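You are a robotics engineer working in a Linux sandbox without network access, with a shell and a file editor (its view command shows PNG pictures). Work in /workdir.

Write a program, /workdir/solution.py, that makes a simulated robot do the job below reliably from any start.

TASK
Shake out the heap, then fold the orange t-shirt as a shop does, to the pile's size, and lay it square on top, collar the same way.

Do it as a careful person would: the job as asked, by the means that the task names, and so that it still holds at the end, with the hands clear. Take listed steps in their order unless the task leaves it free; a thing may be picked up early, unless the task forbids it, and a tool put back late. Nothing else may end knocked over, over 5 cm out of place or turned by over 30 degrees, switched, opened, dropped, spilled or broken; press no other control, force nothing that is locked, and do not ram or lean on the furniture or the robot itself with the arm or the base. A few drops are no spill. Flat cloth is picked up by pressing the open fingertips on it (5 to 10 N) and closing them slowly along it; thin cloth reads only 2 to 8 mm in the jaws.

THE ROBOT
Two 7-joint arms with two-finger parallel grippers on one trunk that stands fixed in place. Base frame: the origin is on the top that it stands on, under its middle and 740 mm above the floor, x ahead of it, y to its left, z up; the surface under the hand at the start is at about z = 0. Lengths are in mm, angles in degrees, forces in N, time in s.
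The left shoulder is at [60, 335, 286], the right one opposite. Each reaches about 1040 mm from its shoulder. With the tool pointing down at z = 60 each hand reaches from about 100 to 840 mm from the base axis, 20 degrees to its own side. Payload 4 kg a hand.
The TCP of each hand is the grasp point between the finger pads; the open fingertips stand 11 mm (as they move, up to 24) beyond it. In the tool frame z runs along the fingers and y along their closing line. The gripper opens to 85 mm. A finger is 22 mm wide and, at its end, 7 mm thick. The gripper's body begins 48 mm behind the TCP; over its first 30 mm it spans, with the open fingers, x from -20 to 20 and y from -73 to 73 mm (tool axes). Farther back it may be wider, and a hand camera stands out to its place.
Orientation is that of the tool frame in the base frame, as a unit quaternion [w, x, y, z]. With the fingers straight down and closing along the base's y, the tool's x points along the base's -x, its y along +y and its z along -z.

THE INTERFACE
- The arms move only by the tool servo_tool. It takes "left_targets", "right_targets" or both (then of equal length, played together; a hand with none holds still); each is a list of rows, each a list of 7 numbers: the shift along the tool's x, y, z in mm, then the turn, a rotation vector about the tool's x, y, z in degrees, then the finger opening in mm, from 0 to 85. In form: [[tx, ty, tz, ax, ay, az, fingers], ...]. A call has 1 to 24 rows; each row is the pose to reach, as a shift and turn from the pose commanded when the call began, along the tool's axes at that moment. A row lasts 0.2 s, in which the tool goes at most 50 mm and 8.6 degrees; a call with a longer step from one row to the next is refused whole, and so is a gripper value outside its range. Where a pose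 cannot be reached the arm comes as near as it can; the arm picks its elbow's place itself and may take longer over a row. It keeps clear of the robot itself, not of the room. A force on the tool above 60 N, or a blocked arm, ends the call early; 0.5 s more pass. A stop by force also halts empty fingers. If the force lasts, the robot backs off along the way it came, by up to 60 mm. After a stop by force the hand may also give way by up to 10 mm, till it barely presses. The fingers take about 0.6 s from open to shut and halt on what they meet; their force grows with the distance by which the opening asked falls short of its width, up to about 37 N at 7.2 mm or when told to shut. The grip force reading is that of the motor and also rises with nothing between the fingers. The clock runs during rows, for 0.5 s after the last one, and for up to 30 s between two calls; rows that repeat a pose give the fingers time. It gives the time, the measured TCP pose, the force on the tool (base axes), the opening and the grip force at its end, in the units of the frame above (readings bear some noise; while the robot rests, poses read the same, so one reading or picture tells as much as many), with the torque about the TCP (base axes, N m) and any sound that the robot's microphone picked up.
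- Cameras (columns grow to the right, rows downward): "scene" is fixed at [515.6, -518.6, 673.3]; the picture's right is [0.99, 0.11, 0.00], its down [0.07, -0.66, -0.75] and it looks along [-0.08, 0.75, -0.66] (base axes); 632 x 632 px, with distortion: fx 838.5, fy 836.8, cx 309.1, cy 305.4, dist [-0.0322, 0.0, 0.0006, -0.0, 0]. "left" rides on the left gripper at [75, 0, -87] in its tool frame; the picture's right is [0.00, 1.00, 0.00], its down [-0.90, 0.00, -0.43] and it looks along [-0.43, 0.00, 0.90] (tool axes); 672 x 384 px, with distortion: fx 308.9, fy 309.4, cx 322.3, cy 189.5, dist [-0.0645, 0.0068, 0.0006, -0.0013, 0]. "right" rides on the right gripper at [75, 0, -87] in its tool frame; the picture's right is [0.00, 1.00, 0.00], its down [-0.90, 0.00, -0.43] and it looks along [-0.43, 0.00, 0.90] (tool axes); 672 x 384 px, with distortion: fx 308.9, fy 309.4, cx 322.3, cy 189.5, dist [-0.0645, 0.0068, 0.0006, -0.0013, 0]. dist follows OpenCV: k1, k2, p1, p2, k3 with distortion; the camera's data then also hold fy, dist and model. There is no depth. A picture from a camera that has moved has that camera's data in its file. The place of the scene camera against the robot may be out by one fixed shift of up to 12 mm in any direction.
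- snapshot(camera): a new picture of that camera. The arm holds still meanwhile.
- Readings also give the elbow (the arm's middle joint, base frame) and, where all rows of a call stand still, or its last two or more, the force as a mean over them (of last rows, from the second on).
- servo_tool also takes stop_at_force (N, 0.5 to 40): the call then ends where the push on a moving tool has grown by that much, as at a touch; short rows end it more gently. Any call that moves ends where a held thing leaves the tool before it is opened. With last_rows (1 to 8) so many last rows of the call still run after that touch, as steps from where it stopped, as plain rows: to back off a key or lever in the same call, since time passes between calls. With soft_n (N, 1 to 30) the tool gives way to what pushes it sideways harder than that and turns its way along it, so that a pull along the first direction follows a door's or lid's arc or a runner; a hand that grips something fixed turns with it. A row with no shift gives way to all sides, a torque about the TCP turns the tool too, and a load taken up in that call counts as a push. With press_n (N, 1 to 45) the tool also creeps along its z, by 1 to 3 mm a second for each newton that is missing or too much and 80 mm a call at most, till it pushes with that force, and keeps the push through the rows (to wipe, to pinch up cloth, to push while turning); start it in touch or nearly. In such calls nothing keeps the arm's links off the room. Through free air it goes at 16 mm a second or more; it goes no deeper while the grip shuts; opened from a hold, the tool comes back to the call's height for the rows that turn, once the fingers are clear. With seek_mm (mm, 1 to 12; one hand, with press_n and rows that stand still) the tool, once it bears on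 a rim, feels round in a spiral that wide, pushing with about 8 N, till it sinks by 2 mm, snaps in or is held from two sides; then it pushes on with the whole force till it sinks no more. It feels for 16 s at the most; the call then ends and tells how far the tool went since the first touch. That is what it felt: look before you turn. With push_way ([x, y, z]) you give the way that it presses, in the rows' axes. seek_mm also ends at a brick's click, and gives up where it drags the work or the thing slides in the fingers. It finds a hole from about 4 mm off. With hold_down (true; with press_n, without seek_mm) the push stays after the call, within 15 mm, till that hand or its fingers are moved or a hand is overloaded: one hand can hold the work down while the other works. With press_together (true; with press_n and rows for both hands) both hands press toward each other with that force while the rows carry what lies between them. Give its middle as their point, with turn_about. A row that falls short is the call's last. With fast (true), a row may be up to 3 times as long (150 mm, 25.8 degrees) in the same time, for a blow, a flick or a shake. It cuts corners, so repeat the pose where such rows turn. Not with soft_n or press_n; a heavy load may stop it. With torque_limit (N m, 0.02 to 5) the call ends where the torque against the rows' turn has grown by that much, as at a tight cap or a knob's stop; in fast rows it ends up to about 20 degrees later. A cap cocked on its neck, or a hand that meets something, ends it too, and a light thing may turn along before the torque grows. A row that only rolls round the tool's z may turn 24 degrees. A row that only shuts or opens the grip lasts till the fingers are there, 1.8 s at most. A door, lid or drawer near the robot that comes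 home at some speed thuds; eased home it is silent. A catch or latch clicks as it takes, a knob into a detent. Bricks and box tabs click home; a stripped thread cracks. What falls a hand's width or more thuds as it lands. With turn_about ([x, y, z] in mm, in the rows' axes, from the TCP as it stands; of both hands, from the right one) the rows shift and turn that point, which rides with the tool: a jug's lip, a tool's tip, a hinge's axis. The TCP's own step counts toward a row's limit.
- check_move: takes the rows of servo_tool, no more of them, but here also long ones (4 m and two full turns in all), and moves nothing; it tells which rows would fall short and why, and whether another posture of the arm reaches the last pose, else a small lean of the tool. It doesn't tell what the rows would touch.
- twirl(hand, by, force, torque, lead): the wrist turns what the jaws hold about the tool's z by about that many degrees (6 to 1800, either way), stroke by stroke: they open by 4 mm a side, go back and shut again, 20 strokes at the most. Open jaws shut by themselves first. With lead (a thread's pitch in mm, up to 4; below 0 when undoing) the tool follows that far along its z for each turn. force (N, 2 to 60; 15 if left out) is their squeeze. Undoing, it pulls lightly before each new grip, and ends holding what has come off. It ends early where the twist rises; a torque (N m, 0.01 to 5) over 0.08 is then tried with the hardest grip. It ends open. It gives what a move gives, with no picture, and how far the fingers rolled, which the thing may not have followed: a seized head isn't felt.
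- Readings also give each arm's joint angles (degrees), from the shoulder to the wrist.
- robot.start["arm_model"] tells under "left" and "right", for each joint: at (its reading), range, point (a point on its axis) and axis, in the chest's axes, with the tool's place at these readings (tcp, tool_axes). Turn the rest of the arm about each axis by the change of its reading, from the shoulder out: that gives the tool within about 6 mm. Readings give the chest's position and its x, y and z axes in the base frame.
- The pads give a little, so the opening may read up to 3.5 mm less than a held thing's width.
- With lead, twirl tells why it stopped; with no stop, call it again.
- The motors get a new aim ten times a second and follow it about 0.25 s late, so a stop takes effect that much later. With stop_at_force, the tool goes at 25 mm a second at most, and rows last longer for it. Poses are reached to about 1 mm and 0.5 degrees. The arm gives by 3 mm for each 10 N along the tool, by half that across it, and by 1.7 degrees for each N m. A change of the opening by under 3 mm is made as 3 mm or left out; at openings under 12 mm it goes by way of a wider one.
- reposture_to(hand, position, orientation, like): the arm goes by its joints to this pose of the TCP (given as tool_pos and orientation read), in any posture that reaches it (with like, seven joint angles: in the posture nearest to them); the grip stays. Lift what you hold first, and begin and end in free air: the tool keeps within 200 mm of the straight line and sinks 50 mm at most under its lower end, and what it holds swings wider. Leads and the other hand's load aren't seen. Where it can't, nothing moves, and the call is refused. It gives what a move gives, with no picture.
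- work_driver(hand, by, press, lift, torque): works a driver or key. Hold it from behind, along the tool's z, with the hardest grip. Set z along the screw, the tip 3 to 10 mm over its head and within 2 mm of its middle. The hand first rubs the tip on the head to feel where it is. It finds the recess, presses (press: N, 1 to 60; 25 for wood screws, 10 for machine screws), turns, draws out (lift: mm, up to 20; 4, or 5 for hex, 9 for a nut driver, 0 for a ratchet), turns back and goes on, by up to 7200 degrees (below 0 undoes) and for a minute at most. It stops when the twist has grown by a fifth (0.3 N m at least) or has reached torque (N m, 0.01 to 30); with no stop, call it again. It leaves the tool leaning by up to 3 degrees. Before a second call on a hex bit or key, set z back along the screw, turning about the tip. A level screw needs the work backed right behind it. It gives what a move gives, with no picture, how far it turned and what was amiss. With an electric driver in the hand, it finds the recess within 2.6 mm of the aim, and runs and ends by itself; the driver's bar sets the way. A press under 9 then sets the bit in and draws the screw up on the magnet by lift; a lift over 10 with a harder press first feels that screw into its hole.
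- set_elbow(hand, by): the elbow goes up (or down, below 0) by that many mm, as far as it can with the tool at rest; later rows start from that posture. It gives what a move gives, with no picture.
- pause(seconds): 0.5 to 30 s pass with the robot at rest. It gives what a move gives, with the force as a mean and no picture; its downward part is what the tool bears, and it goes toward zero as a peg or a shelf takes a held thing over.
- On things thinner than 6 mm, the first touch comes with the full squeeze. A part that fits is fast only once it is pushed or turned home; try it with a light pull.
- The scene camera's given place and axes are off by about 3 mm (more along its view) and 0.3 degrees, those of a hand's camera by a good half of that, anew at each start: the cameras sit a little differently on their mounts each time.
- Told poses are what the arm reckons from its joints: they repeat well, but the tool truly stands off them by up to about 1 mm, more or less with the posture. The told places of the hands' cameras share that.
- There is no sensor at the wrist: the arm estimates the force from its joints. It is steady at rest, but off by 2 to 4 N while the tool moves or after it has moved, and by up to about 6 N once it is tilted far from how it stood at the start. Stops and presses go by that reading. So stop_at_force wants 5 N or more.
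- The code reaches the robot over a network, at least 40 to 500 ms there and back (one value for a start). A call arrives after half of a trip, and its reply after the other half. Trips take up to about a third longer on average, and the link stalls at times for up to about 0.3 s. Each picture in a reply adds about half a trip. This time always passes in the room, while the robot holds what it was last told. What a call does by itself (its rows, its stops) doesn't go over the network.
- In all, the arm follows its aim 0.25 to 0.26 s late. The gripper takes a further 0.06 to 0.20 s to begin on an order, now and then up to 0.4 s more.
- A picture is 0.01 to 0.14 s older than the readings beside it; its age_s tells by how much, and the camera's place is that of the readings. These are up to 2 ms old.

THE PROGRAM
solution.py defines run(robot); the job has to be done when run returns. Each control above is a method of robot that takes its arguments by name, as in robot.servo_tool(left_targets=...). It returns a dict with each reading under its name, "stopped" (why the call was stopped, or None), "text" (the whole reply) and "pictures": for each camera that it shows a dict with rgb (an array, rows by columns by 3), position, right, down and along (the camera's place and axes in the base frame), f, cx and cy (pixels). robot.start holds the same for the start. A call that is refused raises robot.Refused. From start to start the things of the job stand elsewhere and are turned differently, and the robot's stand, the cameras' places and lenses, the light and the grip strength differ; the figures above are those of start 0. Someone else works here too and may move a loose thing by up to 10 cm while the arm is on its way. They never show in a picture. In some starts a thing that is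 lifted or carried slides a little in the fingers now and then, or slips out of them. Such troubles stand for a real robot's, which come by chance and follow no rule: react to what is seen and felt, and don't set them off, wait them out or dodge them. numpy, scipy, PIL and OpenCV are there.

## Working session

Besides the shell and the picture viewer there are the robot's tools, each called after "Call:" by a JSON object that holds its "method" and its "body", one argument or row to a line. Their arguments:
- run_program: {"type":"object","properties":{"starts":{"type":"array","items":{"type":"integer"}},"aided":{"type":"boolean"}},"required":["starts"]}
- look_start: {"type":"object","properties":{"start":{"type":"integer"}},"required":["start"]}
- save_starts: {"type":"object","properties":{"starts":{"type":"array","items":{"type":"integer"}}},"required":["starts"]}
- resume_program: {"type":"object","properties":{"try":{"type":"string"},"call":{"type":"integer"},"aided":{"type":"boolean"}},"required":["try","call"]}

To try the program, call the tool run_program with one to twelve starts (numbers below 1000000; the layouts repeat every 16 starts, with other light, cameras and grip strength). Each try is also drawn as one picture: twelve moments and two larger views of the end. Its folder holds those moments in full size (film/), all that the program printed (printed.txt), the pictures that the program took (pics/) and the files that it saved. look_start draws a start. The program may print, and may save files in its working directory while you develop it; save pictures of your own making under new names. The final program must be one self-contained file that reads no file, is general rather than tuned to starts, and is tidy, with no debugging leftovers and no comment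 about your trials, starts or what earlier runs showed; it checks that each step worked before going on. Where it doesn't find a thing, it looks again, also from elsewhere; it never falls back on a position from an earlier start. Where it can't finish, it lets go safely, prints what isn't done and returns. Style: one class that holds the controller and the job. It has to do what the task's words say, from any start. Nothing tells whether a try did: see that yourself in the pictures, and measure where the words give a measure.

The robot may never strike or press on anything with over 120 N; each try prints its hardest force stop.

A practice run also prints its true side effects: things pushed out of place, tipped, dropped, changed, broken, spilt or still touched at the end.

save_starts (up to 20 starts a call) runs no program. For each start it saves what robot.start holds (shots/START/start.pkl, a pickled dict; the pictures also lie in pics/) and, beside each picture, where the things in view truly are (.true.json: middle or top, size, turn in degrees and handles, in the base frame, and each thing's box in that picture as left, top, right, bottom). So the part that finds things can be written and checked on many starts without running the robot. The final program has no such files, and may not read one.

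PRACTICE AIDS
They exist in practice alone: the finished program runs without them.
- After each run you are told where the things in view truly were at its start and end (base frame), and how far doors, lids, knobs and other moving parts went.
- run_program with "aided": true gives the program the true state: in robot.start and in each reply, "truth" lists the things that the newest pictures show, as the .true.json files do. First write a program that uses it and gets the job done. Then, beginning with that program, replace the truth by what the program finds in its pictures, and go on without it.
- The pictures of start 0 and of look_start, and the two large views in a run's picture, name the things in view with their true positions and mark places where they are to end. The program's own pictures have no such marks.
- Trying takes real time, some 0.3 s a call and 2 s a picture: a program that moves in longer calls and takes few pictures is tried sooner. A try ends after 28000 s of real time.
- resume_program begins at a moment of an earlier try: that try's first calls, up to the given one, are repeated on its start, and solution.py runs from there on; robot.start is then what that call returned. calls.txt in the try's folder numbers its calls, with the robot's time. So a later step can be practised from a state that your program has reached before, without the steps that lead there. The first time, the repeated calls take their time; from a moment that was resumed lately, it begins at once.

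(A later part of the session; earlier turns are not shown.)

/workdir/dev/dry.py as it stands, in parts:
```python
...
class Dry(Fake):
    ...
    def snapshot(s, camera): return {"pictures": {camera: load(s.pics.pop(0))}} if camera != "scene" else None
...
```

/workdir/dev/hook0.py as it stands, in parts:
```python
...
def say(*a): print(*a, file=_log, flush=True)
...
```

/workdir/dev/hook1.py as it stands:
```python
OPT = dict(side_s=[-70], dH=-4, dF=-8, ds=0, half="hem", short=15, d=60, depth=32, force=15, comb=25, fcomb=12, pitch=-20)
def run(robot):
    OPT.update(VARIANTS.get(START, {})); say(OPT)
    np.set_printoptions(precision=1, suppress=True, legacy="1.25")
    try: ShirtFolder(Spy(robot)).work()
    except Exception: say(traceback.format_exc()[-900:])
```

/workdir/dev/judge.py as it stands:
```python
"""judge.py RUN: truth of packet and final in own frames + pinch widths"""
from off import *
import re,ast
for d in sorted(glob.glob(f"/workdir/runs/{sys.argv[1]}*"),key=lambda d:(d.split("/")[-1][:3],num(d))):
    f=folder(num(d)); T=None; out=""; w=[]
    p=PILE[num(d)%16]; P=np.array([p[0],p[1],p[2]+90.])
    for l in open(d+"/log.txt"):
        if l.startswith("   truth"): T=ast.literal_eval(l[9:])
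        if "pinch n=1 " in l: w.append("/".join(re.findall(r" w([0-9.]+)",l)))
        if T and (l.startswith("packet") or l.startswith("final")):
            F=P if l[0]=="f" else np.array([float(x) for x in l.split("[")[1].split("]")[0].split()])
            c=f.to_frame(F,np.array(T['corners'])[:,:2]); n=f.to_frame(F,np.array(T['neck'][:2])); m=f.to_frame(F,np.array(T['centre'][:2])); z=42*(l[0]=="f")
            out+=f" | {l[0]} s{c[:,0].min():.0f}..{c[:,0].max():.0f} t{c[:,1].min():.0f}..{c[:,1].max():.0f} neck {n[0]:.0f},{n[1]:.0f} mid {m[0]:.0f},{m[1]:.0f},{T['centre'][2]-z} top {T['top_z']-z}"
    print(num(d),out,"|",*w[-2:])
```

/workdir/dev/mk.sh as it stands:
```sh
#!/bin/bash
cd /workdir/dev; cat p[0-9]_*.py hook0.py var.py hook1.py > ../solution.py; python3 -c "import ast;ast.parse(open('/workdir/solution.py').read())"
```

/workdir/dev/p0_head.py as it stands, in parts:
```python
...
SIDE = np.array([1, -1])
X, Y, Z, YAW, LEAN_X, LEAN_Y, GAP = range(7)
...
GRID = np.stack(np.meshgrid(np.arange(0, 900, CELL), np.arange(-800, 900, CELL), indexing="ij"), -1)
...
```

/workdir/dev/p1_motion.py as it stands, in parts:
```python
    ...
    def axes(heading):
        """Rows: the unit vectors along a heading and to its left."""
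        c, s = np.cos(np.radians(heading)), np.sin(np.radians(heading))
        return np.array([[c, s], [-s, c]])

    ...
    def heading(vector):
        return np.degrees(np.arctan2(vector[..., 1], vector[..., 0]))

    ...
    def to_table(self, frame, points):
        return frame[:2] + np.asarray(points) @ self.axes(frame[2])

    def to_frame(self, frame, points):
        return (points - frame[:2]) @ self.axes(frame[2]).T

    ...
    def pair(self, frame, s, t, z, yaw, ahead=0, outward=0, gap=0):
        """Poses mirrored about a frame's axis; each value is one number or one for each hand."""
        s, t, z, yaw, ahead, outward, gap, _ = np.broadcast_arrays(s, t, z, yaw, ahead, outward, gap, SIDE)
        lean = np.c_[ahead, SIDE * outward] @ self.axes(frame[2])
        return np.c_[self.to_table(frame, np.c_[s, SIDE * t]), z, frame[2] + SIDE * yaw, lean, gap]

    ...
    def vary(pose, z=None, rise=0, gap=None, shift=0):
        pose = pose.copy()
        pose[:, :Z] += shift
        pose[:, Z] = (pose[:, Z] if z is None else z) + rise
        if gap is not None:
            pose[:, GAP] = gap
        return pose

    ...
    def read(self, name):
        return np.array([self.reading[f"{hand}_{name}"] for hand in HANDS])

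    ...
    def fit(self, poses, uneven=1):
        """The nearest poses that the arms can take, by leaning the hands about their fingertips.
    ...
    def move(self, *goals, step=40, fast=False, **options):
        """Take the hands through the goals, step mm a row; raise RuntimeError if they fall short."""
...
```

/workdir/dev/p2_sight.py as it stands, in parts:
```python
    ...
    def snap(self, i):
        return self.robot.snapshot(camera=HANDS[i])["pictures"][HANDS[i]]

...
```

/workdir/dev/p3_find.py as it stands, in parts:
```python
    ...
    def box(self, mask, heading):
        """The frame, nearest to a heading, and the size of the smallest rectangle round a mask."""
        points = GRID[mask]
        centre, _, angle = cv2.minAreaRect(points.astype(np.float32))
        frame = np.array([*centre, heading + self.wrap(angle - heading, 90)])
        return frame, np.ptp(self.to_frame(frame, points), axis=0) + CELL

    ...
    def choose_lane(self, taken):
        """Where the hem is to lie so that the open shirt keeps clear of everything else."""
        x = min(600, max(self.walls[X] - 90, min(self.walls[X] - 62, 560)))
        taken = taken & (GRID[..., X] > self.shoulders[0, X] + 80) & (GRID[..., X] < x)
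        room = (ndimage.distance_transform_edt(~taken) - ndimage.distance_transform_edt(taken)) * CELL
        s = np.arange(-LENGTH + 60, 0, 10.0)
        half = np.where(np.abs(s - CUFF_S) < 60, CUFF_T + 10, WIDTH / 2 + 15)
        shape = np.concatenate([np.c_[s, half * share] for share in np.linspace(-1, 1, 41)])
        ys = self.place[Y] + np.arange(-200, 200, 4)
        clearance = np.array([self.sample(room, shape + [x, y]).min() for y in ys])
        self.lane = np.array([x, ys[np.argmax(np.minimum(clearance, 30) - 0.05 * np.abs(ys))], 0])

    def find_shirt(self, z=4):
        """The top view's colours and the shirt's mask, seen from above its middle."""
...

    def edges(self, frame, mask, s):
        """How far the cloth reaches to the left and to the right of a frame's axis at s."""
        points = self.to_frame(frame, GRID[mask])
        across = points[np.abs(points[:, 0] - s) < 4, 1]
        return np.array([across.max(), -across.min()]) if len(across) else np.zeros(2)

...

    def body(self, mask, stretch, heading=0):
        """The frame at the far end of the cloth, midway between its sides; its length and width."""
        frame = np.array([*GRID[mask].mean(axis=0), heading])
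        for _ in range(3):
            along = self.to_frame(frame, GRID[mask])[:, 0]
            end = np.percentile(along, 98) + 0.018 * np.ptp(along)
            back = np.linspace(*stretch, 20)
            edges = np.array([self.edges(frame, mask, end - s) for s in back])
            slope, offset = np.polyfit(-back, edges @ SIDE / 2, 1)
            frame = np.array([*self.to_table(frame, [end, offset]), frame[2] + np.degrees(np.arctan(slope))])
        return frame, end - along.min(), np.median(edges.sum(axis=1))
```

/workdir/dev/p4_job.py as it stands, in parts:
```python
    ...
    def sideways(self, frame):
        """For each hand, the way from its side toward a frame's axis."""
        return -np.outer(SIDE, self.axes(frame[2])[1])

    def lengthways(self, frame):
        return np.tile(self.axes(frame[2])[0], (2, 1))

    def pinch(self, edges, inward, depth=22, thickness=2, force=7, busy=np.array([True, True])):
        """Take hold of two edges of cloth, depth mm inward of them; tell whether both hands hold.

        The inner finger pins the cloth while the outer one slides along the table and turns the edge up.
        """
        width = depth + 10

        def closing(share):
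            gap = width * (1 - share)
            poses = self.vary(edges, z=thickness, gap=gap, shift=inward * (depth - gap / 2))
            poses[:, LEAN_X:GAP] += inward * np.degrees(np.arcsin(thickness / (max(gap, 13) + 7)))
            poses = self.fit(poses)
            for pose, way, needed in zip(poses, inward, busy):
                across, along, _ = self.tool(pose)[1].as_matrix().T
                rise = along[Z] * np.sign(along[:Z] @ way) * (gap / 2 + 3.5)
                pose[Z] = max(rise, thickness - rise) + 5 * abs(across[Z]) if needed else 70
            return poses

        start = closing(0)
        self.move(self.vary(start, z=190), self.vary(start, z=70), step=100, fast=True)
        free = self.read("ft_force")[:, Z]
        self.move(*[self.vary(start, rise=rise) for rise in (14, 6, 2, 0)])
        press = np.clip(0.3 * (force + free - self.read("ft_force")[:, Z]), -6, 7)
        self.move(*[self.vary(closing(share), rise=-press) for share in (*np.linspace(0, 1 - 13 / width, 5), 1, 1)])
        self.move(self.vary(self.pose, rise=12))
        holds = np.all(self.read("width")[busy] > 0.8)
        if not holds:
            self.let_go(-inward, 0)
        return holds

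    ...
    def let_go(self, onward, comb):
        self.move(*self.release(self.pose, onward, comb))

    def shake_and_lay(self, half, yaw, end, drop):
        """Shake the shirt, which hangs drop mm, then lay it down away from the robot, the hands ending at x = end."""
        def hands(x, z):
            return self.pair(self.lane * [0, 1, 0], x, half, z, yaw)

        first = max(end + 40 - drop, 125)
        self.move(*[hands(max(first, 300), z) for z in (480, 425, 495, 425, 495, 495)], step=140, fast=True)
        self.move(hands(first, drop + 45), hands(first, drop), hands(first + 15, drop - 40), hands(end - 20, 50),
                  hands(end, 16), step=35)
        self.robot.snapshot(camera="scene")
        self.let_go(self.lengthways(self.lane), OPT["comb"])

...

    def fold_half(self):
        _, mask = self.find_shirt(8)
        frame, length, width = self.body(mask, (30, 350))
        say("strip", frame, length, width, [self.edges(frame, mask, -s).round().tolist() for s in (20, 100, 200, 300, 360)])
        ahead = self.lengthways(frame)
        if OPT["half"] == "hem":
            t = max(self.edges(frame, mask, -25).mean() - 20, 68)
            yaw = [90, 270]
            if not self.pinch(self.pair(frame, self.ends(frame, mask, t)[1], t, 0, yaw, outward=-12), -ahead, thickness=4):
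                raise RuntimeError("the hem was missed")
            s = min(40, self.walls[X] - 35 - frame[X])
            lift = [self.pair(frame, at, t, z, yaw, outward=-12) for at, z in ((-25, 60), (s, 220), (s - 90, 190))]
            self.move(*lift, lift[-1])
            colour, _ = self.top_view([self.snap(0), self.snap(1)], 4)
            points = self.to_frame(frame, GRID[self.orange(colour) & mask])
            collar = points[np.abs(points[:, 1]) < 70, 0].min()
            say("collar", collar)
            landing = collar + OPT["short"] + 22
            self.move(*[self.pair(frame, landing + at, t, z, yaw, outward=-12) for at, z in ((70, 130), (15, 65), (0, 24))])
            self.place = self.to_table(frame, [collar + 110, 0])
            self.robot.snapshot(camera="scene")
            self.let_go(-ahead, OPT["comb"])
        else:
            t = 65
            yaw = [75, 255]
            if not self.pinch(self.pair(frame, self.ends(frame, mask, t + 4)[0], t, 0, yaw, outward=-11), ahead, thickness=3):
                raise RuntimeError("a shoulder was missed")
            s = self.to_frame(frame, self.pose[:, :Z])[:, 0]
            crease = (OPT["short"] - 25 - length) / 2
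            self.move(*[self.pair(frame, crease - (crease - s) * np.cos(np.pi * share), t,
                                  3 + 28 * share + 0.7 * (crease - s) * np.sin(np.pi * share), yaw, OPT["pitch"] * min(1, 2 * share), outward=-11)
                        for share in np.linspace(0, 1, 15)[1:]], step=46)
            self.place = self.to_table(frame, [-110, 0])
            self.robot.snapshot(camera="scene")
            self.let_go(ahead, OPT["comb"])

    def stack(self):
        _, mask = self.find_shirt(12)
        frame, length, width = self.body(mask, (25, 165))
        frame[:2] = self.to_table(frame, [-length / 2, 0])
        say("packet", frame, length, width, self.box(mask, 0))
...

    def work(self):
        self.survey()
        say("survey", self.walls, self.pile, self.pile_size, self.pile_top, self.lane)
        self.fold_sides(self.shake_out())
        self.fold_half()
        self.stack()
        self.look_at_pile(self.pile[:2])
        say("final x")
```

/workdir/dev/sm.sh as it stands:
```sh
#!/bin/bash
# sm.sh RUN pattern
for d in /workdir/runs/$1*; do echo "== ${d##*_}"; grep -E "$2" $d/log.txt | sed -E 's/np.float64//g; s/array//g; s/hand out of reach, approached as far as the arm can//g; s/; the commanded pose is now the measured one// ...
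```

```bash
cd /workdir; d=$(ls -dt runs/* | head -1); echo $d; sed 's/\.0//g' $d/log.txt
```

```text
runs/014_start7
-60 170 in/in [[45, -11, -11], [-45, -12, 12]] [[135, 2, -22], [-135, 2, 22]] every row is in reach
-60 170 in/out [[45, -11, -11], [-225, -12, 12]] [[135, 2, -13], [-311, -3, 13]] right : row 10, 11, 12, 13 (row 10: joint 6, 7 at its end ; short by 45 mm and 6 degrees; another posture of the arm reaches the last pose)
-60 170 out/out [[225, -11, -11], [-225, -12, 12]] [[301, -3, -13], [-311, -3, 13]] left : row 10, 11, 12, 13, 15 (row 10: joint 6, 7 at its end ; short by 10 mm and 1 degrees; another posture of the arm reaches the last pose) right : row 10, 11, 12, 13 (row 10: joint 6, 7 at its end ; short by 45 mm and 6.
-60 170 out/in [[225, -11, -11], [-45, -12, 12]] [[301, -3, -13], [-135, 2, 13]] left : row 10, 11, 12, 13, 15 (row 10: joint 6, 7 at its end ; short by 10 mm and 1 degrees; another posture of the arm reaches the last pose)
-60 170 in/out18 [[45, -11, -11], [-225, -12, 12]] [[120, -3, -18], [-300, -3, 18]] right : row 10, 11, 12, 13, 14, 15 (row 10: joint 6, 7 at its end ; short by 3 mm and 11 degrees; another posture of the arm reaches the last pose)
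20 170 in/in [[45, -11, -11], [-45, -11, 11]] [[135, 2, -22], [-135, 2, 22]] every row is in reach
20 170 in/out [[45, -11, -11], [-225, -11, 11]] [[135, 2, -13], [-304, -3, 13]] right : row 10, 11, 12, 13 (row 10: joint 6, 7 at its end ; short by 11 mm and 1 degrees; another posture of the arm reaches the last pose)
20 170 out/out [[225, -11, -11], [-225, -11, 11]] [[308, -3, -13], [-304, -3, 13]] left : row 10, 11, 12, 13 (row 10: joint 6, 7 at its end ; short by 20 mm and 2 degrees; another posture of the arm reaches the last pose) right : row 10, 11, 12, 13 (row 10: joint 6, 7 at its end ; short by 11 mm and 1 de
20 170 out/in [[225, -11, -11], [-45, -11, 11]] [[308, -3, -13], [-135, 2, 13]] left : row 10, 11, 12, 13 (row 10: joint 6, 7 at its end ; short by 20 mm and 2 degrees; another posture of the arm reaches the last pose)
20 170 in/out18 [[45, -11, -11], [-225, -11, 11]] [[120, -3, -18], [-300, -3, 18]] right : row 10, 11, 12, 13, 14, 15 (row 10: joint 6, 7 at its end ; short by 3 mm and 9 degrees; another posture of the arm reaches the last pose)
145 140 in/in [[45, -27, -25], [-45, -11, 11]] [[135, 10, -22], [-135, 10, 22]] every row is in reach
145 140 in/out [[45, -27, -25], [-225, -11, 11]] [[135, 10, -13], [-292, 0, 13]] right : row 14, 15 (row 14: joint 7 at its end ; short by 32 mm and 3 degrees; another posture of the arm reaches the last pose)
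145 140 out/out [[225, -27, -25], [-225, -11, 11]] [[315, 0, -13], [-292, 0, 13]] left : row 10, 11, 12, 13 (row 10: joint 6, 7 at its end ; short by 53 mm and 8 degrees; another posture of the arm reaches the last pose) right : row 14, 15 (row 14: joint 7 at its end ; short by 33 mm and 3 degrees; anot
145 140 out/in [[225, -27, -25], [-45, -11, 11]] [[315, 0, -13], [-135, 10, 13]] left : row 10, 11, 12, 13 (row 10: joint 6, 7 at its end ; short by 53 mm and 8 degrees; another posture of the arm reaches the last pose)
145 140 in/out18 [[45, -27, -25], [-225, -11, 11]] [[120, 4, -18], [-294, 0, 18]] right : row 10, 11, 12, 13 (row 10: joint 7 at its end ; short by 1 mm and 5 degrees; another posture of the arm reaches the last pose)
195 185 in/in [[45, -18, -17], [-45, -11, 11]] [[135, 8, -22], [-135, 8, 22]] every row is in reach
195 185 in/out [[45, -18, -17], [-225, -11, 11]] [[135, 8, -13], [-290, -1, 13]] right : row 9, 10, 11, 12, 13, 14, 15 (row 9: joint 7 at its end ; short by 2 mm and 6 degrees; another posture of the arm reaches the last pose)
195 185 out/out [[225, -18, -17], [-225, -11, 11]] [[315, -1, -13], [-290, -1, 13]] left : row 9, 10, 11, 12, 13, 14, 15 (row 9: joint 6, 7 at its end ; short by 4 mm and 15 degrees; another posture of the arm reaches the last pose) right : row 9, 10, 11, 12, 13, 14, 15 (row 9: joint 7 at its end ; short by 2
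195 185 out/in [[225, -18, -17], [-45, -11, 11]] [[315, -1, -13], [-135, 8, 13]] left : row 9, 10, 11, 12, 13, 14, 15 (row 9: joint 6, 7 at its end ; short by 4 mm and 15 degrees; another posture of the arm reaches the last pose)
195 185 in/out18 [[45, -18, -17], [-225, -11, 11]] [[120, 2, -18], [-292, -1, 18]] right : row 10, 11, 12, 13, 14, 15 (row 10: joint 7 at its end ; short by 2 mm and 15 degrees; another posture of the arm reaches the last pose)
200 107 in/in [[53, -37, -31], [-45, -11, 11]] [[135, 17, -22], [-135, 17, 22]] every row is in reach
200 107 in/out [[53, -37, -31], [-225, -11, 11]] [[135, 17, -13], [-283, 7, 13]] every row is in reach
200 107 out/out [[225, -37, -31], [-225, -11, 11]] [[315, 7, -13], [-283, 7, 13]] left : row 10, 11, 12 (row 10: joint 6, 7 at its end ; short by 53 mm and 8 degrees; another posture of the arm reaches the last pose)
200 107 out/in [[225, -37, -31], [-45, -11, 11]] [[315, 7, -13], [-135, 17, 13]] left : row 10, 11, 12 (row 10: joint 6, 7 at its end ; short by 53 mm and 8 degrees; another posture of the arm reaches the last pose)
200 107 in/out18 [[53, -37, -31], [-225, -11, 11]] [[120, 11, -18], [-284, 11, 18]] right : row 11, 12 (row 11: joint 7 at its end ; short by 46 mm and 4 degrees; another posture of the arm reaches the last pose)
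```

```bash
cd /workdir/dev && python - <<'E'
s=open('p3_find.py').read()
a=s.index("    def edges(self"); b=s.index("    def body(self")
s=s[:a]+'''    def extent(self, mask, origin, heading):
        """How far the cloth reaches from a point along a heading."""
        points = self.to_frame(np.array([*origin, heading]), GRID[mask])
        return points[np.abs(points[:, 1]) < 4, 0].max(initial=0)

    def edges(self, frame, mask, s):
        """How far the cloth reaches to the left and to the right of a frame's axis at s."""
        return np.array([self.extent(mask, self.to_table(frame, [at, 0]), frame[2] + 90 * side)
                         for at, side in np.broadcast(s, SIDE)])

'''+s[b:]
s=s.replace("x = min(600, max(self.walls[X] - 90, min(self.walls[X] - 62, 560)))","x = min(630, self.walls[X] - 66)")
s=s.replace("        self.lane = np.array([x, ys[np.argmax(np.minimum(clearance, 30) - 0.05 * np.abs(ys))], 0])",
"        y = ys[np.argmax(np.minimum(clearance, 30) - 0.05 * np.abs(ys))]\n        self.lane = np.array([min(x, max(590, 560 + 0.4 * abs(y))), y, 0])")
open('p3_find.py','w').write(s)
s=open('p4_job.py').read()
s=s.replace('''        width = depth + 10

        def closing(share):
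            gap = width * (1 - share)
            poses = self.vary(edges, z=thickness, gap=gap, shift=inward * (depth - gap / 2))
            poses[:, LEAN_X:GAP] += inward * np.degrees(np.arcsin(thickness / (max(gap, 13) + 7)))
            poses = self.fit(poses)
''','''        def closing(gap):
            poses = self.vary(edges, z=thickness, gap=gap, shift=inward * (depth - gap / 2))
            poses[:, LEAN_X:GAP] += inward * np.degrees(np.arcsin(thickness / (max(gap, 13, 2 * thickness) + 7)))
            poses = self.fit(poses, uneven=3)
''').replace("start = closing(0)","start = closing(depth + 10)").replace("self.vary(closing(share), rise=-press) for share in (*np.linspace(0, 1 - 13 / width, 5), 1, 1)]","self.vary(closing(gap), rise=-press) for gap in (*np.linspace(depth + 10, 13, 5), 0, 0)]")
s=s.replace('''        self.robot.snapshot(camera="scene")
        self.let_go(self.lengthways(self.lane), OPT["comb"])''','''        self.let_go(self.lengthways(self.lane), 25)''')
a=s.index("    def fold_half(self"); b=s.index("    def work(self")
s=s[:a]+'''    def fold_half(self):
        _, mask = self.find_shirt(8)
        frame, length, width = self.body(mask, (30, 350))
        say("strip", frame, length, width, [self.edges(frame, mask, -s).round().tolist() for s in (20, 100, 200, 300, 360)])
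        inside = self.pair(frame, 75 - length, 25, 0, 45, ahead=-13, outward=-13)
        headings = frame[2] + 135 * SIDE
        outward = self.axes(headings)[0].T
        reach = np.array([[self.extent(mask, pose[:Z], heading)] for pose, heading in zip(inside, headings)])
        if not self.pinch(self.vary(inside, shift=outward * reach), -outward, thickness=3):
            raise RuntimeError("a shoulder was missed")
        s, t = (self.to_frame(frame, self.pose[:, :Z]) * np.c_[[1, 1], SIDE]).T
        crease = (min(OPT["over"], self.walls[X] - 15 - frame[X]) - length) / 2
        self.move(*[self.pair(frame, crease - (crease - s) * np.cos(np.pi * share), t,
                              3 + OPT["zl"] * share + 0.7 * (crease - s) * np.sin(np.pi * share),
                              45 + 90 * share, -14, -min(28, 14 + 36 * share))
                    for share in np.linspace(0, 1, 15)[1:]], step=46)
        self.place = self.to_table(frame, [-100, 0])
        self.robot.snapshot(camera="scene")
        self.let_go(self.axes(frame[2] + 45 * SIDE)[0].T, OPT["comb"])

    def stack(self):
        _, mask = self.find_shirt(12)
        frame, length, width = self.body(mask, (55, 185))
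        frame[:2] = self.to_table(frame, [-length / 2, 0])
        say("packet", frame, length, width, self.box(mask, 0))
        s, t = length / 2 - OPT["d"], OPT["t"]
        out, pitch = -24, OPT["pitch"]
        edge = self.edges(frame, mask, s).max()
        if not self.pinch(self.pair(frame, s, edge, 0, 180), self.sideways(frame), depth=edge - t, thickness=OPT["thick"], force=OPT["force"]):
            raise RuntimeError("the folded shirt was missed")
        hang = length / 2 + s
        self.move(self.pair(frame, s - 25, t, 70, 180, pitch, out),
                  self.pair(frame, s - hang / 2, t, hang + self.pile_top + 30, 180, pitch, out), step=30)
        self.robot.snapshot(camera="scene")

        def hands(back, z, pitch):
            return self.pair(self.pile, s - back, t, self.pile_top + z, 180, pitch, out)

        back = OPT["back"] * hang
        self.move(hands(80, hang + 30, pitch), hands(back, hang + 15, pitch), step=35)
        self.snap(1)
        self.move(hands(back, 0.85 * hang, pitch), hands(0.2 * back, 50, pitch), hands(0, 20, min(pitch, 0)), step=25)
        self.let_go(-self.sideways(self.pile), OPT["pcomb"])

'''+s[b:]
open('p4_job.py','w').write(s)
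E
sed -i '1s/.*/OPT = dict(side_s=[-70], dH=0, dF=-9, ds=-15, over=38, zl=28, d=85, t=62, thick=9, force=10, comb=18, fcomb=15, pcomb=15, pitch=12, back=0.85)/' hook1.py
cat > var.py <<'E'
VARIANTS = {
 80: dict(), 81: dict(thick=6), 82: dict(thick=12), 83: dict(pitch=0), 85: dict(d=100), 86: dict(pitch=-12, comb=8),
 87: dict(pitch=25), 88: dict(), 89: dict(back=1.05, zl=36), 90: dict(d=100, pitch=25, thick=12), 91: dict(t=68, pcomb=5), 94: dict(d=72, thick=6, force=16, comb=30)}
E
python dry.py | tail -4 | cut -c1-200; bash mk.sh
```

```text
strip [609.7  14.8  -0.4] 435.46021395070744 192.0350803985924 [[95.0, 93.0], [97.0, 95.0], [94.0, 98.0], [93.0, 91.0], [87.0, 85.0]]
packet [503.1  15.3  -2. ] 212.94687294069678 196.26597750571088 (array([503.9,  14.1,  -3.4]), array([215.7, 205.3]))
final x
sim 128.0 cpu 6.947835922241211
```

Call:
{"method": "run_program", "body": {
  "starts": [80,81,82,83,85,86,87,88,89,90,91,94],
  "aided": true
}}

```text
start 80: the program ran to its end; ended at 180 s after 80 calls; force stops 0; side effects: none; picture: runs/015_start80/film.png
truly, at the start (base frame, mm): orange t-shirt middle [576.0, -36.0, 32.0], its own corners (two of the hem, then the upper outer ends) [[497.0, -30.0, 1.0], [570.0, -32.0, 1.0], [611.0, -141.0, 1.0], [532.0, 48.0, 1.0]], the middle of its top edge [656.0, -70.0, 5.0], 21% lying open; folded orange t-shirt middle [269.0, -360.0, 31.0], turned -57.0 degrees; yellow plug middle [436.0, 276.0, 6.0], turned -179.0 degrees; yellow plug middle [394.0, 276.0, 6.0], turned -1.0 degrees; folded orange t-shirt middle [274.0, -355.0, 10.0], turned -60.0 degrees; blue plug middle [361.0, 276.0, 6.0], turned -179.0 degrees; blue plug middle [319.0, 276.0, 6.0], turned -1.0 degrees; black plug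 middle [286.0, 276.0, 6.0], turned -179.0 degrees; yellow lead middle [415.0, 358.0, 3.0]; black plug middle [244.0, 276.0, 6.0], turned -1.0 degrees; blue lead middle [340.0, 358.0, 3.0]; red plug middle [211.0, 276.0, 6.0], turned -179.0 degrees; black lead middle [265.0, 358.0, 3.0]
truly, at the end (base frame, mm): orange t-shirt middle [255.0, -365.0, 57.0], its own corners (two of the hem, then the upper outer ends) [[311.0, -284.0, 45.0], [340.0, -351.0, 49.0], [239.0, -430.0, 51.0], [256.0, -358.0, 51.0]], the middle of its top edge [365.0, -305.0, 43.0], 29% lying open; folded orange t-shirt middle [274.0, -355.0, 10.0], turned -60.0 degrees

start 81: the program ran to its end; ended at 159 s after 79 calls; force stops 0; side effects: none; picture: runs/015_start81/film.png
truly, at the start (base frame, mm): orange t-shirt middle [531.0, -15.0, 32.0], its own corners (two of the hem, then the upper outer ends) [[452.0, -10.0, 1.0], [525.0, -11.0, 1.0], [568.0, -119.0, 1.0], [486.0, 68.0, 1.0]], the middle of its top edge [612.0, -47.0, 5.0], 21% lying open; folded orange t-shirt middle [360.0, -370.0, 31.0], turned -71.0 degrees; folded orange t-shirt middle [369.0, -360.0, 10.0], turned -73.0 degrees; yellow plug middle [436.0, 276.0, 6.0], turned -179.0 degrees; yellow plug middle [394.0, 276.0, 6.0], turned -1.0 degrees; blue plug middle [361.0, 276.0, 6.0], turned -179.0 degrees; blue plug middle [319.0, 276.0, 6.0], turned -1.0 degrees; black plug middle [286.0, 276.0, 6.0], turned -179.0 degrees; yellow lead middle [415.0, 358.0, 3.0]; blue lead middle [340.0, 358.0, 3.0]; black lead middle [265.0, 358.0, 3.0]
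truly, at the end (base frame, mm): orange t-shirt middle [345.0, -372.0, 57.0], its own corners (two of the hem, then the upper outer ends) [[398.0, -287.0, 45.0], [440.0, -395.0, 54.0], [327.0, -433.0, 53.0], [329.0, -342.0, 59.0]], the middle of its top edge [460.0, -335.0, 43.0], 31% lying open

start 82: the program ran to its end; ended at 149 s after 79 calls; force stops 0; side effects: none; picture: runs/015_start82/film.png
truly, at the start (base frame, mm): orange t-shirt middle [597.0, 95.0, 32.0], its own corners (two of the hem, then the upper outer ends) [[520.0, 117.0, 1.0], [592.0, 100.0, 1.0], [611.0, -15.0, 1.0], [570.0, 186.0, 1.0]], the middle of its top edge [669.0, 46.0, 5.0], 21% lying open; folded orange t-shirt middle [346.0, -325.0, 31.0], turned -81.0 degrees; folded orange t-shirt middle [357.0, -314.0, 10.0], turned -84.0 degrees; blue plug middle [411.0, 326.0, 6.0], turned -179.0 degrees; yellow plug middle [444.0, 326.0, 6.0], turned -1.0 degrees; blue plug middle [369.0, 326.0, 6.0], turned -1.0 degrees; yellow plug middle [486.0, 326.0, 6.0], turned -179.0 degrees; black plug middle [336.0, 326.0, 6.0], turned -179.0 degrees; black plug middle [294.0, 326.0, 6.0], turned -1.0 degrees; blue lead middle [390.0, 408.0, 3.0]; yellow lead middle [465.0, 408.0, 3.0]; black lead middle [315.0, 408.0, 3.0]; red lead middle [240.0, 408.0, 3.0]
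truly, at the end (base frame, mm): orange t-shirt middle [330.0, -329.0, 57.0], its own corners (two of the hem, then the upper outer ends) [[406.0, -279.0, 49.0], [412.0, -359.0, 45.0], [294.0, -377.0, 52.0], [298.0, -237.0, 64.0]], the middle of its top edge [453.0, -332.0, 43.0], 30% lying open; folded orange t-shirt middle [346.0, -325.0, 31.0], turned -81.0 degrees; folded orange t-shirt middle [357.0, -314.0, 10.0], turned -84.0 degrees

start 83: the program ran to its end; ended at 162 s after 79 calls; force stops 0; side effects: none; picture: runs/015_start83/film.png
truly, at the start (base frame, mm): orange t-shirt middle [562.0, -40.0, 32.0], its own corners (two of the hem, then the upper outer ends) [[483.0, -28.0, 1.0], [556.0, -35.0, 1.0], [590.0, -147.0, 1.0], [523.0, 47.0, 1.0]], the middle of its top edge [639.0, -78.0, 5.0], 21% lying open; folded orange t-shirt middle [427.0, -438.0, 31.0], turned -86.0 degrees; folded orange t-shirt middle [439.0, -431.0, 10.0], turned -88.0 degrees; blue plug middle [361.0, 276.0, 6.0], turned -179.0 degrees; blue plug middle [319.0, 276.0, 6.0], turned -1.0 degrees; yellow plug middle [394.0, 276.0, 6.0], turned -1.0 degrees; black plug middle [286.0, 276.0, 6.0], turned -179.0 degrees; yellow plug middle [436.0, 276.0, 6.0], turned -179.0 degrees; black plug middle [244.0, 276.0, 6.0], turned -1.0 degrees; red plug middle [211.0, 276.0, 6.0], turned -179.0 degrees; red plug middle [169.0, 276.0, 6.0], turned -1.0 degrees; blue lead middle [340.0, 358.0, 3.0]; yellow lead middle [415.0, 358.0, 3.0]; black lead middle [265.0, 358.0, 3.0]
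truly, at the end (base frame, mm): orange t-shirt middle [416.0, -438.0, 57.0], its own corners (two of the hem, then the upper outer ends) [[499.0, -393.0, 55.0], [501.0, -483.0, 47.0], [398.0, -515.0, 60.0], [401.0, -416.0, 56.0]], the middle of its top edge [534.0, -426.0, 43.0], 29% lying open

start 85: the program ran to its end; ended at 169 s after 79 calls; force stops 0; side effects: none; picture: runs/015_start85/film.png
truly, at the start (base frame, mm): orange t-shirt middle [561.0, 63.0, 32.0], its own corners (two of the hem, then the upper outer ends) [[481.0, 55.0, 1.0], [554.0, 66.0, 1.0], [614.0, -34.0, 1.0], [503.0, 138.0, 1.0]], the middle of its top edge [645.0, 43.0, 5.0], 21% lying open; yellow plug middle [436.0, 276.0, 6.0], turned -179.0 degrees; yellow plug middle [394.0, 276.0, 6.0], turned -1.0 degrees; blue plug middle [361.0, 276.0, 6.0], turned -179.0 degrees; blue plug middle [319.0, 276.0, 6.0], turned -1.0 degrees; black plug middle [286.0, 276.0, 6.0], turned -179.0 degrees; yellow lead middle [415.0, 358.0, 3.0]; black plug middle [244.0, 276.0, 6.0], turned -1.0 degrees; blue lead middle [340.0, 358.0, 3.0]; red plug middle [211.0, 276.0, 6.0], turned -179.0 degrees; black lead middle [265.0, 358.0, 3.0]; red plug middle [169.0, 276.0, 6.0], turned -1.0 degrees; folded orange t-shirt middle [435.0, -417.0, 31.0], turned -105.0 degrees; folded orange t-shirt middle [444.0, -417.0, 10.0], turned -107.0 degrees; red lead middle [190.0, 358.0, 3.0]
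truly, at the end (base frame, mm): orange t-shirt middle [422.0, -415.0, 57.0], its own corners (two of the hem, then the upper outer ends) [[513.0, -396.0, 48.0], [497.0, -462.0, 54.0], [392.0, -438.0, 55.0], [417.0, -387.0, 54.0]], the middle of its top edge [535.0, -443.0, 43.0], 29% lying open; folded orange t-shirt middle [435.0, -417.0, 31.0], turned -105.0 degrees; folded orange t-shirt middle [444.0, -417.0, 10.0], turned -107.0 degrees

start 86: the program ran to its end; ended at 160 s after 81 calls; force stops 0; side effects: none; picture: runs/015_start86/film.png
truly, at the start (base frame, mm): orange t-shirt middle [513.0, -63.0, 32.0], its own corners (two of the hem, then the upper outer ends) [[439.0, -92.0, 1.0], [506.0, -62.0, 1.0], [590.0, -143.0, 1.0], [437.0, -7.0, 1.0]], the middle of its top edge [600.0, -59.0, 5.0], 21% lying open; yellow plug middle [436.0, 226.0, 6.0], turned -179.0 degrees; yellow plug middle [394.0, 226.0, 6.0], turned -1.0 degrees; blue plug middle [361.0, 226.0, 6.0], turned -179.0 degrees; blue plug middle [319.0, 226.0, 6.0], turned -1.0 degrees; yellow lead middle [415.0, 308.0, 3.0]; black plug middle [286.0, 226.0, 6.0], turned -179.0 degrees; blue lead middle [340.0, 308.0, 3.0]; black plug middle [244.0, 226.0, 6.0], turned -1.0 degrees; black lead middle [265.0, 308.0, 3.0]; red plug middle [211.0, 226.0, 6.0], turned -179.0 degrees; red plug middle [169.0, 226.0, 6.0], turned -1.0 degrees; folded orange t-shirt middle [288.0, -421.0, 31.0], turned -65.0 degrees; red lead middle [190.0, 308.0, 3.0]; folded orange t-shirt middle [295.0, -415.0, 10.0], turned -68.0 degrees
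truly, at the end (base frame, mm): orange t-shirt middle [277.0, -419.0, 58.0], its own corners (two of the hem, then the upper outer ends) [[339.0, -365.0, 46.0], [353.0, -423.0, 48.0], [290.0, -431.0, 47.0], [285.0, -385.0, 58.0]], the middle of its top edge [384.0, -377.0, 43.0], 29% lying open; folded orange t-shirt middle [288.0, -421.0, 31.0], turned -65.0 degrees

start 87: the program ran to its end; ended at 172 s after 80 calls; force stops 0; side effects: none; picture: runs/015_start87/film.png
truly, at the start (base frame, mm): orange t-shirt middle [602.0, 296.0, 32.0], its own corners (two of the hem, then the upper outer ends) [[525.0, 273.0, 1.0], [594.0, 298.0, 1.0], [673.0, 211.0, 1.0], [530.0, 358.0, 1.0]], the middle of its top edge [689.0, 294.0, 5.0], 21% lying open; folded orange t-shirt middle [319.0, -172.0, 31.0], turned -100.0 degrees; folded orange t-shirt middle [329.0, -175.0, 10.0], turned -102.0 degrees; yellow plug middle [444.0, 526.0, 6.0], turned -1.0 degrees; blue plug middle [411.0, 526.0, 6.0], turned -179.0 degrees; yellow plug middle [486.0, 526.0, 6.0], turned -179.0 degrees; blue plug middle [369.0, 526.0, 6.0], turned -1.0 degrees; black plug middle [336.0, 526.0, 6.0], turned -179.0 degrees; black plug middle [294.0, 526.0, 6.0], turned -1.0 degrees; red plug middle [261.0, 526.0, 6.0], turned -179.0 degrees; yellow lead middle [465.0, 608.0, 3.0]; blue lead middle [390.0, 608.0, 3.0]; black lead middle [315.0, 608.0, 3.0]; red lead middle [240.0, 608.0, 3.0]
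truly, at the end (base frame, mm): orange t-shirt middle [309.0, -169.0, 56.0], its own corners (two of the hem, then the upper outer ends) [[388.0, -151.0, 48.0], [376.0, -216.0, 48.0], [300.0, -177.0, 46.0], [328.0, -126.0, 52.0]], the middle of its top edge [422.0, -194.0, 43.0], 29% lying open

start 88: the program ran to its end; ended at 182 s after 83 calls; force stops 0; side effects: none; picture: runs/015_start88/film.png
truly, at the start (base frame, mm): orange t-shirt middle [470.0, 251.0, 32.0], its own corners (two of the hem, then the upper outer ends) [[393.0, 229.0, 1.0], [463.0, 253.0, 1.0], [540.0, 165.0, 1.0], [399.0, 314.0, 1.0]], the middle of its top edge [557.0, 247.0, 5.0], 20% lying open; yellow plug middle [336.0, 476.0, 6.0], turned -179.0 degrees; yellow plug middle [294.0, 476.0, 6.0], turned -1.0 degrees; folded orange t-shirt middle [310.0, -152.0, 31.0], turned -110.0 degrees; yellow lead middle [315.0, 558.0, 3.0]; blue plug middle [261.0, 476.0, 6.0], turned -179.0 degrees; folded orange t-shirt middle [319.0, -149.0, 10.0], turned -113.0 degrees; blue lead middle [240.0, 558.0, 3.0]; black lead middle [165.0, 558.0, 3.0]; black plug middle [144.0, 476.0, 6.0], turned -1.0 degrees; red plug middle [111.0, 476.0, 6.0], turned -179.0 degrees; red lead middle [90.0, 558.0, 3.0]; red plug middle [69.0, 476.0, 6.0], turned -1.0 degrees
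truly, at the end (base frame, mm): orange t-shirt middle [285.0, -122.0, 61.0], its own corners (two of the hem, then the upper outer ends) [[297.0, -43.0, 56.0], [323.0, -41.0, 20.0], [238.0, -189.0, 49.0], [269.0, -101.0, 43.0]], the middle of its top edge [386.0, -175.0, 44.0], 27% lying open; folded orange t-shirt middle [310.0, -152.0, 31.0], turned -110.0 degrees; folded orange t-shirt middle [319.0, -149.0, 10.0], turned -113.0 degrees

start 89: the program ran to its end; ended at 104 s after 42 calls; force stops 0; side effects: none; picture: runs/015_start89/film.png
truly, at the start (base frame, mm): orange t-shirt middle [544.0, 249.0, 32.0], its own corners (two of the hem, then the upper outer ends) [[465.0, 254.0, 1.0], [538.0, 253.0, 1.0], [581.0, 144.0, 1.0], [499.0, 332.0, 1.0]], the middle of its top edge [625.0, 216.0, 5.0], 21% lying open; yellow plug middle [436.0, 476.0, 6.0], turned -179.0 degrees; folded orange t-shirt middle [396.0, -211.0, 31.0], turned -121.0 degrees; yellow plug middle [394.0, 476.0, 6.0], turned -1.0 degrees; folded orange t-shirt middle [404.0, -208.0, 10.0], turned -123.0 degrees; blue plug middle [361.0, 476.0, 6.0], turned -179.0 degrees; yellow lead middle [415.0, 558.0, 3.0]; blue lead middle [340.0, 558.0, 3.0]; black plug middle [244.0, 476.0, 6.0], turned -1.0 degrees
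truly, at the end (base frame, mm): orange t-shirt middle [407.0, 183.0, 4.0], its own corners (two of the hem, then the upper outer ends) [[621.0, 338.0, 12.0], [632.0, 37.0, 11.0], [290.0, -41.0, 3.0], [296.0, 405.0, 14.0]], the middle of its top edge [205.0, 174.0, 2.0], 95% lying open; yellow plug middle [436.0, 476.0, 6.0], turned -179.0 degrees; yellow plug middle [394.0, 476.0, 6.0], turned -1.0 degrees; blue plug middle [361.0, 476.0, 6.0], turned -179.0 degrees; yellow lead middle [415.0, 558.0, 3.0]; blue plug middle [319.0, 476.0, 6.0], turned -1.0 degrees; folded orange t-shirt middle [404.0, -208.0, 10.0], turned -123.0 degrees; folded orange t-shirt middle [396.0, -211.0, 31.0], turned -121.0 degrees; black plug middle [286.0, 476.0, 6.0], turned -179.0 degrees; blue lead middle [340.0, 558.0, 3.0]; black plug middle [244.0, 476.0, 6.0], turned -1.0 degrees; black lead middle [265.0, 558.0, 3.0]; red plug middle [211.0, 476.0, 6.0], turned -179.0 degrees; red plug middle [169.0, 476.0, 6.0], turned -1.0 degrees; red lead middle [190.0, 558.0, 3.0]

start 90: the program ran to its end; ended at 198 s after 80 calls; force stops 0; side effects: none; picture: runs/015_start90/film.png
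truly, at the start (base frame, mm): orange t-shirt middle [466.0, 149.0, 32.0], its own corners (two of the hem, then the upper outer ends) [[389.0, 168.0, 1.0], [461.0, 154.0, 1.0], [485.0, 40.0, 1.0], [436.0, 239.0, 1.0]], the middle of its top edge [540.0, 103.0, 5.0], 21% lying open; yellow plug middle [386.0, 426.0, 6.0], turned -179.0 degrees; yellow lead middle [365.0, 508.0, 3.0]; yellow plug middle [344.0, 426.0, 6.0], turned -1.0 degrees; blue plug middle [311.0, 426.0, 6.0], turned -179.0 degrees; blue lead middle [290.0, 508.0, 3.0]; blue plug middle [269.0, 426.0, 6.0], turned -1.0 degrees; black plug middle [236.0, 426.0, 6.0], turned -179.0 degrees; black lead middle [215.0, 508.0, 3.0]; folded orange t-shirt middle [331.0, -203.0, 31.0], turned -73.0 degrees; black plug middle [194.0, 426.0, 6.0], turned -1.0 degrees; folded orange t-shirt middle [341.0, -192.0, 10.0], turned -76.0 degrees; red plug middle [161.0, 426.0, 6.0], turned -179.0 degrees; red lead middle [140.0, 508.0, 3.0]; red plug middle [119.0, 426.0, 6.0], turned -1.0 degrees
truly, at the end (base frame, mm): orange t-shirt middle [318.0, -199.0, 56.0], its own corners (two of the hem, then the upper outer ends) [[392.0, -146.0, 45.0], [401.0, -248.0, 45.0], [316.0, -193.0, 47.0], [329.0, -170.0, 49.0]], the middle of its top edge [427.0, -183.0, 43.0], 27% lying open; folded orange t-shirt middle [331.0, -203.0, 31.0], turned -73.0 degrees; folded orange t-shirt middle [341.0, -192.0, 10.0], turned -76.0 degrees

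start 91: the program ran to its end; ended at 162 s after 80 calls; force stops 0; side effects: none; picture: runs/015_start91/film.png
truly, at the start (base frame, mm): orange t-shirt middle [603.0, -19.0, 32.0], its own corners (two of the hem, then the upper outer ends) [[531.0, -52.0, 1.0], [596.0, -19.0, 1.0], [685.0, -94.0, 1.0], [524.0, 33.0, 1.0]], the middle of its top edge [690.0, -10.0, 5.0], 20% lying open; yellow plug middle [444.0, 226.0, 6.0], turned -1.0 degrees; blue plug middle [411.0, 226.0, 6.0], turned -179.0 degrees; yellow plug middle [486.0, 226.0, 6.0], turned -179.0 degrees; blue plug middle [369.0, 226.0, 6.0], turned -1.0 degrees; black plug middle [336.0, 226.0, 6.0], turned -179.0 degrees; black plug middle [294.0, 226.0, 6.0], turned -1.0 degrees; yellow lead middle [465.0, 308.0, 3.0]; blue lead middle [390.0, 308.0, 3.0]; red plug middle [261.0, 226.0, 6.0], turned -179.0 degrees; black lead middle [315.0, 308.0, 3.0]; red plug middle [219.0, 226.0, 6.0], turned -1.0 degrees; red lead middle [240.0, 308.0, 3.0]; folded orange t-shirt middle [463.0, -404.0, 31.0], turned -95.0 degrees; folded orange t-shirt middle [473.0, -406.0, 10.0], turned -98.0 degrees
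truly, at the end (base frame, mm): orange t-shirt middle [452.0, -404.0, 56.0], its own corners (two of the hem, then the upper outer ends) [[536.0, -391.0, 55.0], [515.0, -449.0, 47.0], [412.0, -456.0, 52.0], [473.0, -319.0, 49.0]], the middle of its top edge [574.0, -428.0, 43.0], 31% lying open

start 94: the program ran to its end; ended at 162 s after 81 calls; force stops 0; side effects: none; picture: runs/015_start94/film.png
truly, at the start (base frame, mm): orange t-shirt middle [513.0, -9.0, 32.0], its own corners (two of the hem, then the upper outer ends) [[434.0, -1.0, 1.0], [507.0, -5.0, 1.0], [546.0, -115.0, 1.0], [471.0, 76.0, 1.0]], the middle of its top edge [593.0, -45.0, 5.0], 21% lying open; yellow plug middle [394.0, 276.0, 6.0], turned -1.0 degrees; yellow plug middle [436.0, 276.0, 6.0], turned -179.0 degrees; blue plug middle [361.0, 276.0, 6.0], turned -179.0 degrees; blue plug middle [319.0, 276.0, 6.0], turned -1.0 degrees; black plug middle [286.0, 276.0, 6.0], turned -179.0 degrees; yellow lead middle [415.0, 358.0, 3.0]; blue lead middle [340.0, 358.0, 3.0]; black plug middle [244.0, 276.0, 6.0], turned -1.0 degrees; folded orange t-shirt middle [368.0, -376.0, 31.0], turned -105.0 degrees; red plug middle [211.0, 276.0, 6.0], turned -179.0 degrees; black lead middle [265.0, 358.0, 3.0]; folded orange t-shirt middle [378.0, -375.0, 10.0], turned -107.0 degrees; red plug middle [169.0, 276.0, 6.0], turned -1.0 degrees; red lead middle [190.0, 358.0, 3.0]
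truly, at the end (base frame, mm): orange t-shirt middle [341.0, -378.0, 57.0], its own corners (two of the hem, then the upper outer ends) [[416.0, -377.0, 52.0], [411.0, -442.0, 43.0], [333.0, -370.0, 46.0], [343.0, -270.0, 17.0]], the middle of its top edge [466.0, -414.0, 43.0], 31% lying open; folded orange t-shirt middle [368.0, -376.0, 31.0], turned -105.0 degrees; folded orange t-shirt middle [378.0, -375.0, 10.0], turned -107.0 degrees
```

```bash
cd /workdir/dev && bash sm.sh 015 "STOP|Error|^strip" 400 | sed -E 's/([0-9]\.[0-9])[0-9]+/\1/g' | grep -v "raise \|as much as was asked"; python judge.py 015; python stage.py 015 packet,final 8
```

```text
== start80
strip [589.2 11.4 -1. ] 432.4 178.1 [[88.0, 90.0], [83.0, 87.0], [89.0, 89.0], [89.0, 91.0], [90.0, 84.0]]
== start81
strip [587.1 -11. -2.5] 437.5 199.4 [[100.0, 92.0], [101.0, 102.0], [98.0, 102.0], [100.0, 97.0], [95.0, 89.0]]
== start82
strip [584.1 35.8 -2.3] 428.4 186.3 [[86.0, 85.0], [88.0, 86.0], [90.0, 96.0], [94.0, 94.0], [100.0, 89.0]]
== start83
strip [592.8 -10.2 0.6] 437.3 192.0 [[93.0, 90.0], [97.0, 95.0], [95.0, 98.0], [96.0, 94.0], [92.0, 88.0]]
== start85
strip [592.1 -3.4 0.2] 436.2 188.0 [[90.0, 86.0], [94.0, 92.0], [94.0, 96.0], [95.0, 93.0], [91.0, 89.0]]
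== start86
strip [594. -42.3 0.3] 436.3 186.0 [[94.0, 84.0], [91.0, 95.0], [92.0, 96.0], [92.0, 90.0], [93.0, 83.0]]
== start87
strip [635. 186.3 -2.3] 439.1 191.3 [[93.0, 81.0], [92.0, 95.0], [98.0, 99.0], [98.0, 96.0], [93.0, 91.0]]
== start88
strip [541.9 196.5 0.1] 433.9 163.0 [[72.0, 70.0], [78.0, 80.0], [86.0, 82.0], [82.0, 82.0], [70.0, 78.0]]
== start89
RuntimeError: a side was missed
== start90
strip [592.3 148.7 0.2] 432.5 184.0 [[91.0, 83.0], [92.0, 92.0], [92.0, 98.0], [91.0, 89.0], [91.0, 81.0]]
#80 [198.3] servo look_at_pile n=8 | 380,201,430 F0,0,2 w85.1 E247,528,607 J-44,41,-116,82,33,101,26 | 331,-251,416 F0,-2,-2 w85.1 E336,-558,508 J-37,59,-143,92,-137,-118,175 STOP right : row 7 (row 7: joint 6, 7 at its end ; short by 15.0 mm and 5.0 degrees)
RuntimeError: right 
== start91
strip [589.5 -30.4 2.8] 430.2 195.5 [[88.0, 93.0], [94.0, 93.0], [102.0, 98.0], [99.0, 99.0], [96.0, 96.0]]
== start94
strip [597.9 -2.6 0.5] 434.2 186.0 [[91.0, 87.0], [93.0, 95.0], [94.0, 98.0], [91.0, 89.0], [90.0, 84.0]]
80  | p s-104..101 t-94..107 neck 116,-10 mid -10,2,17 top 53 | f s-100..93 t-96..109 neck 110,-6 mid -14,3,15 top 52 | 3.2/3.6 6.8/7.6
81  | p s-101..106 t-100..109 neck 118,-4 mid -6,3,16 top 55 | f s-98..83 t-111..109 neck 106,1 mid -15,3,15 top 49 | 3.2/3.5 7.6/7.6
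82  | p s-111..94 t-99..92 neck 116,-26 mid -11,-3,17 top 47 | f s-115..90 t-96..92 neck 105,-24 mid -16,-1,15 top 45 | 3.3/4.4 8.5/7.8
83  | p s-98..94 t-107..99 neck 115,2 mid -8,0,16 top 48 | f s-97..91 t-109..100 neck 108,5 mid -11,1,15 top 46 | 4.5/4.0 6.4/7.7
85  | p s-102..95 t-107..99 neck 114,-5 mid -6,-4,15 top 39 | f s-101..90 t-110..98 neck 103,1 mid -13,-1,15 top 43 | 4.0/4.4 6.4/7.6
86  | p s-108..93 t-97..101 neck 116,-3 mid -6,-1,15 top 45 | f s-104..96 t-89..110 neck 106,-1 mid -9,6,16 top 49 | 2.9/3.1 6.0/7.3
87  | p s-111..93 t-97..98 neck 116,-18 mid -9,-1,15 top 48 | f s-97..90 t-105..105 neck 105,-4 mid -10,1,14 top 46 | 2.3/4.8 7.6/6.9
88  | p s-102..100 t-86..86 neck 106,3 mid -8,0,17 top 56 | f s-101..79 t-101..139 neck 79,4 mid -34,20,19 top 62 | 2.0/4.4 3.6/4.4
89  | 3.5/2.8 0.3/2.4
90  | p s-102..101 t-98..96 neck 112,-13 mid -7,3,15 top 50 | 3.3/4.8 8.5/5.9
91  | p s-103..97 t-109..110 neck 117,-17 mid -9,-3,16 top 44 | f s-100..95 t-111..113 neck 113,-14 mid -11,-1,14 top 45 | 3.0/3.7 6.3/7.8
94  | p s-110..95 t-99..102 neck 112,-15 mid -12,-2,15 top 50 | f s-115..93 t-109..90 neck 104,-11 mid -26,-9,15 top 45 | 4.0/4.0 4.8/7.2
```

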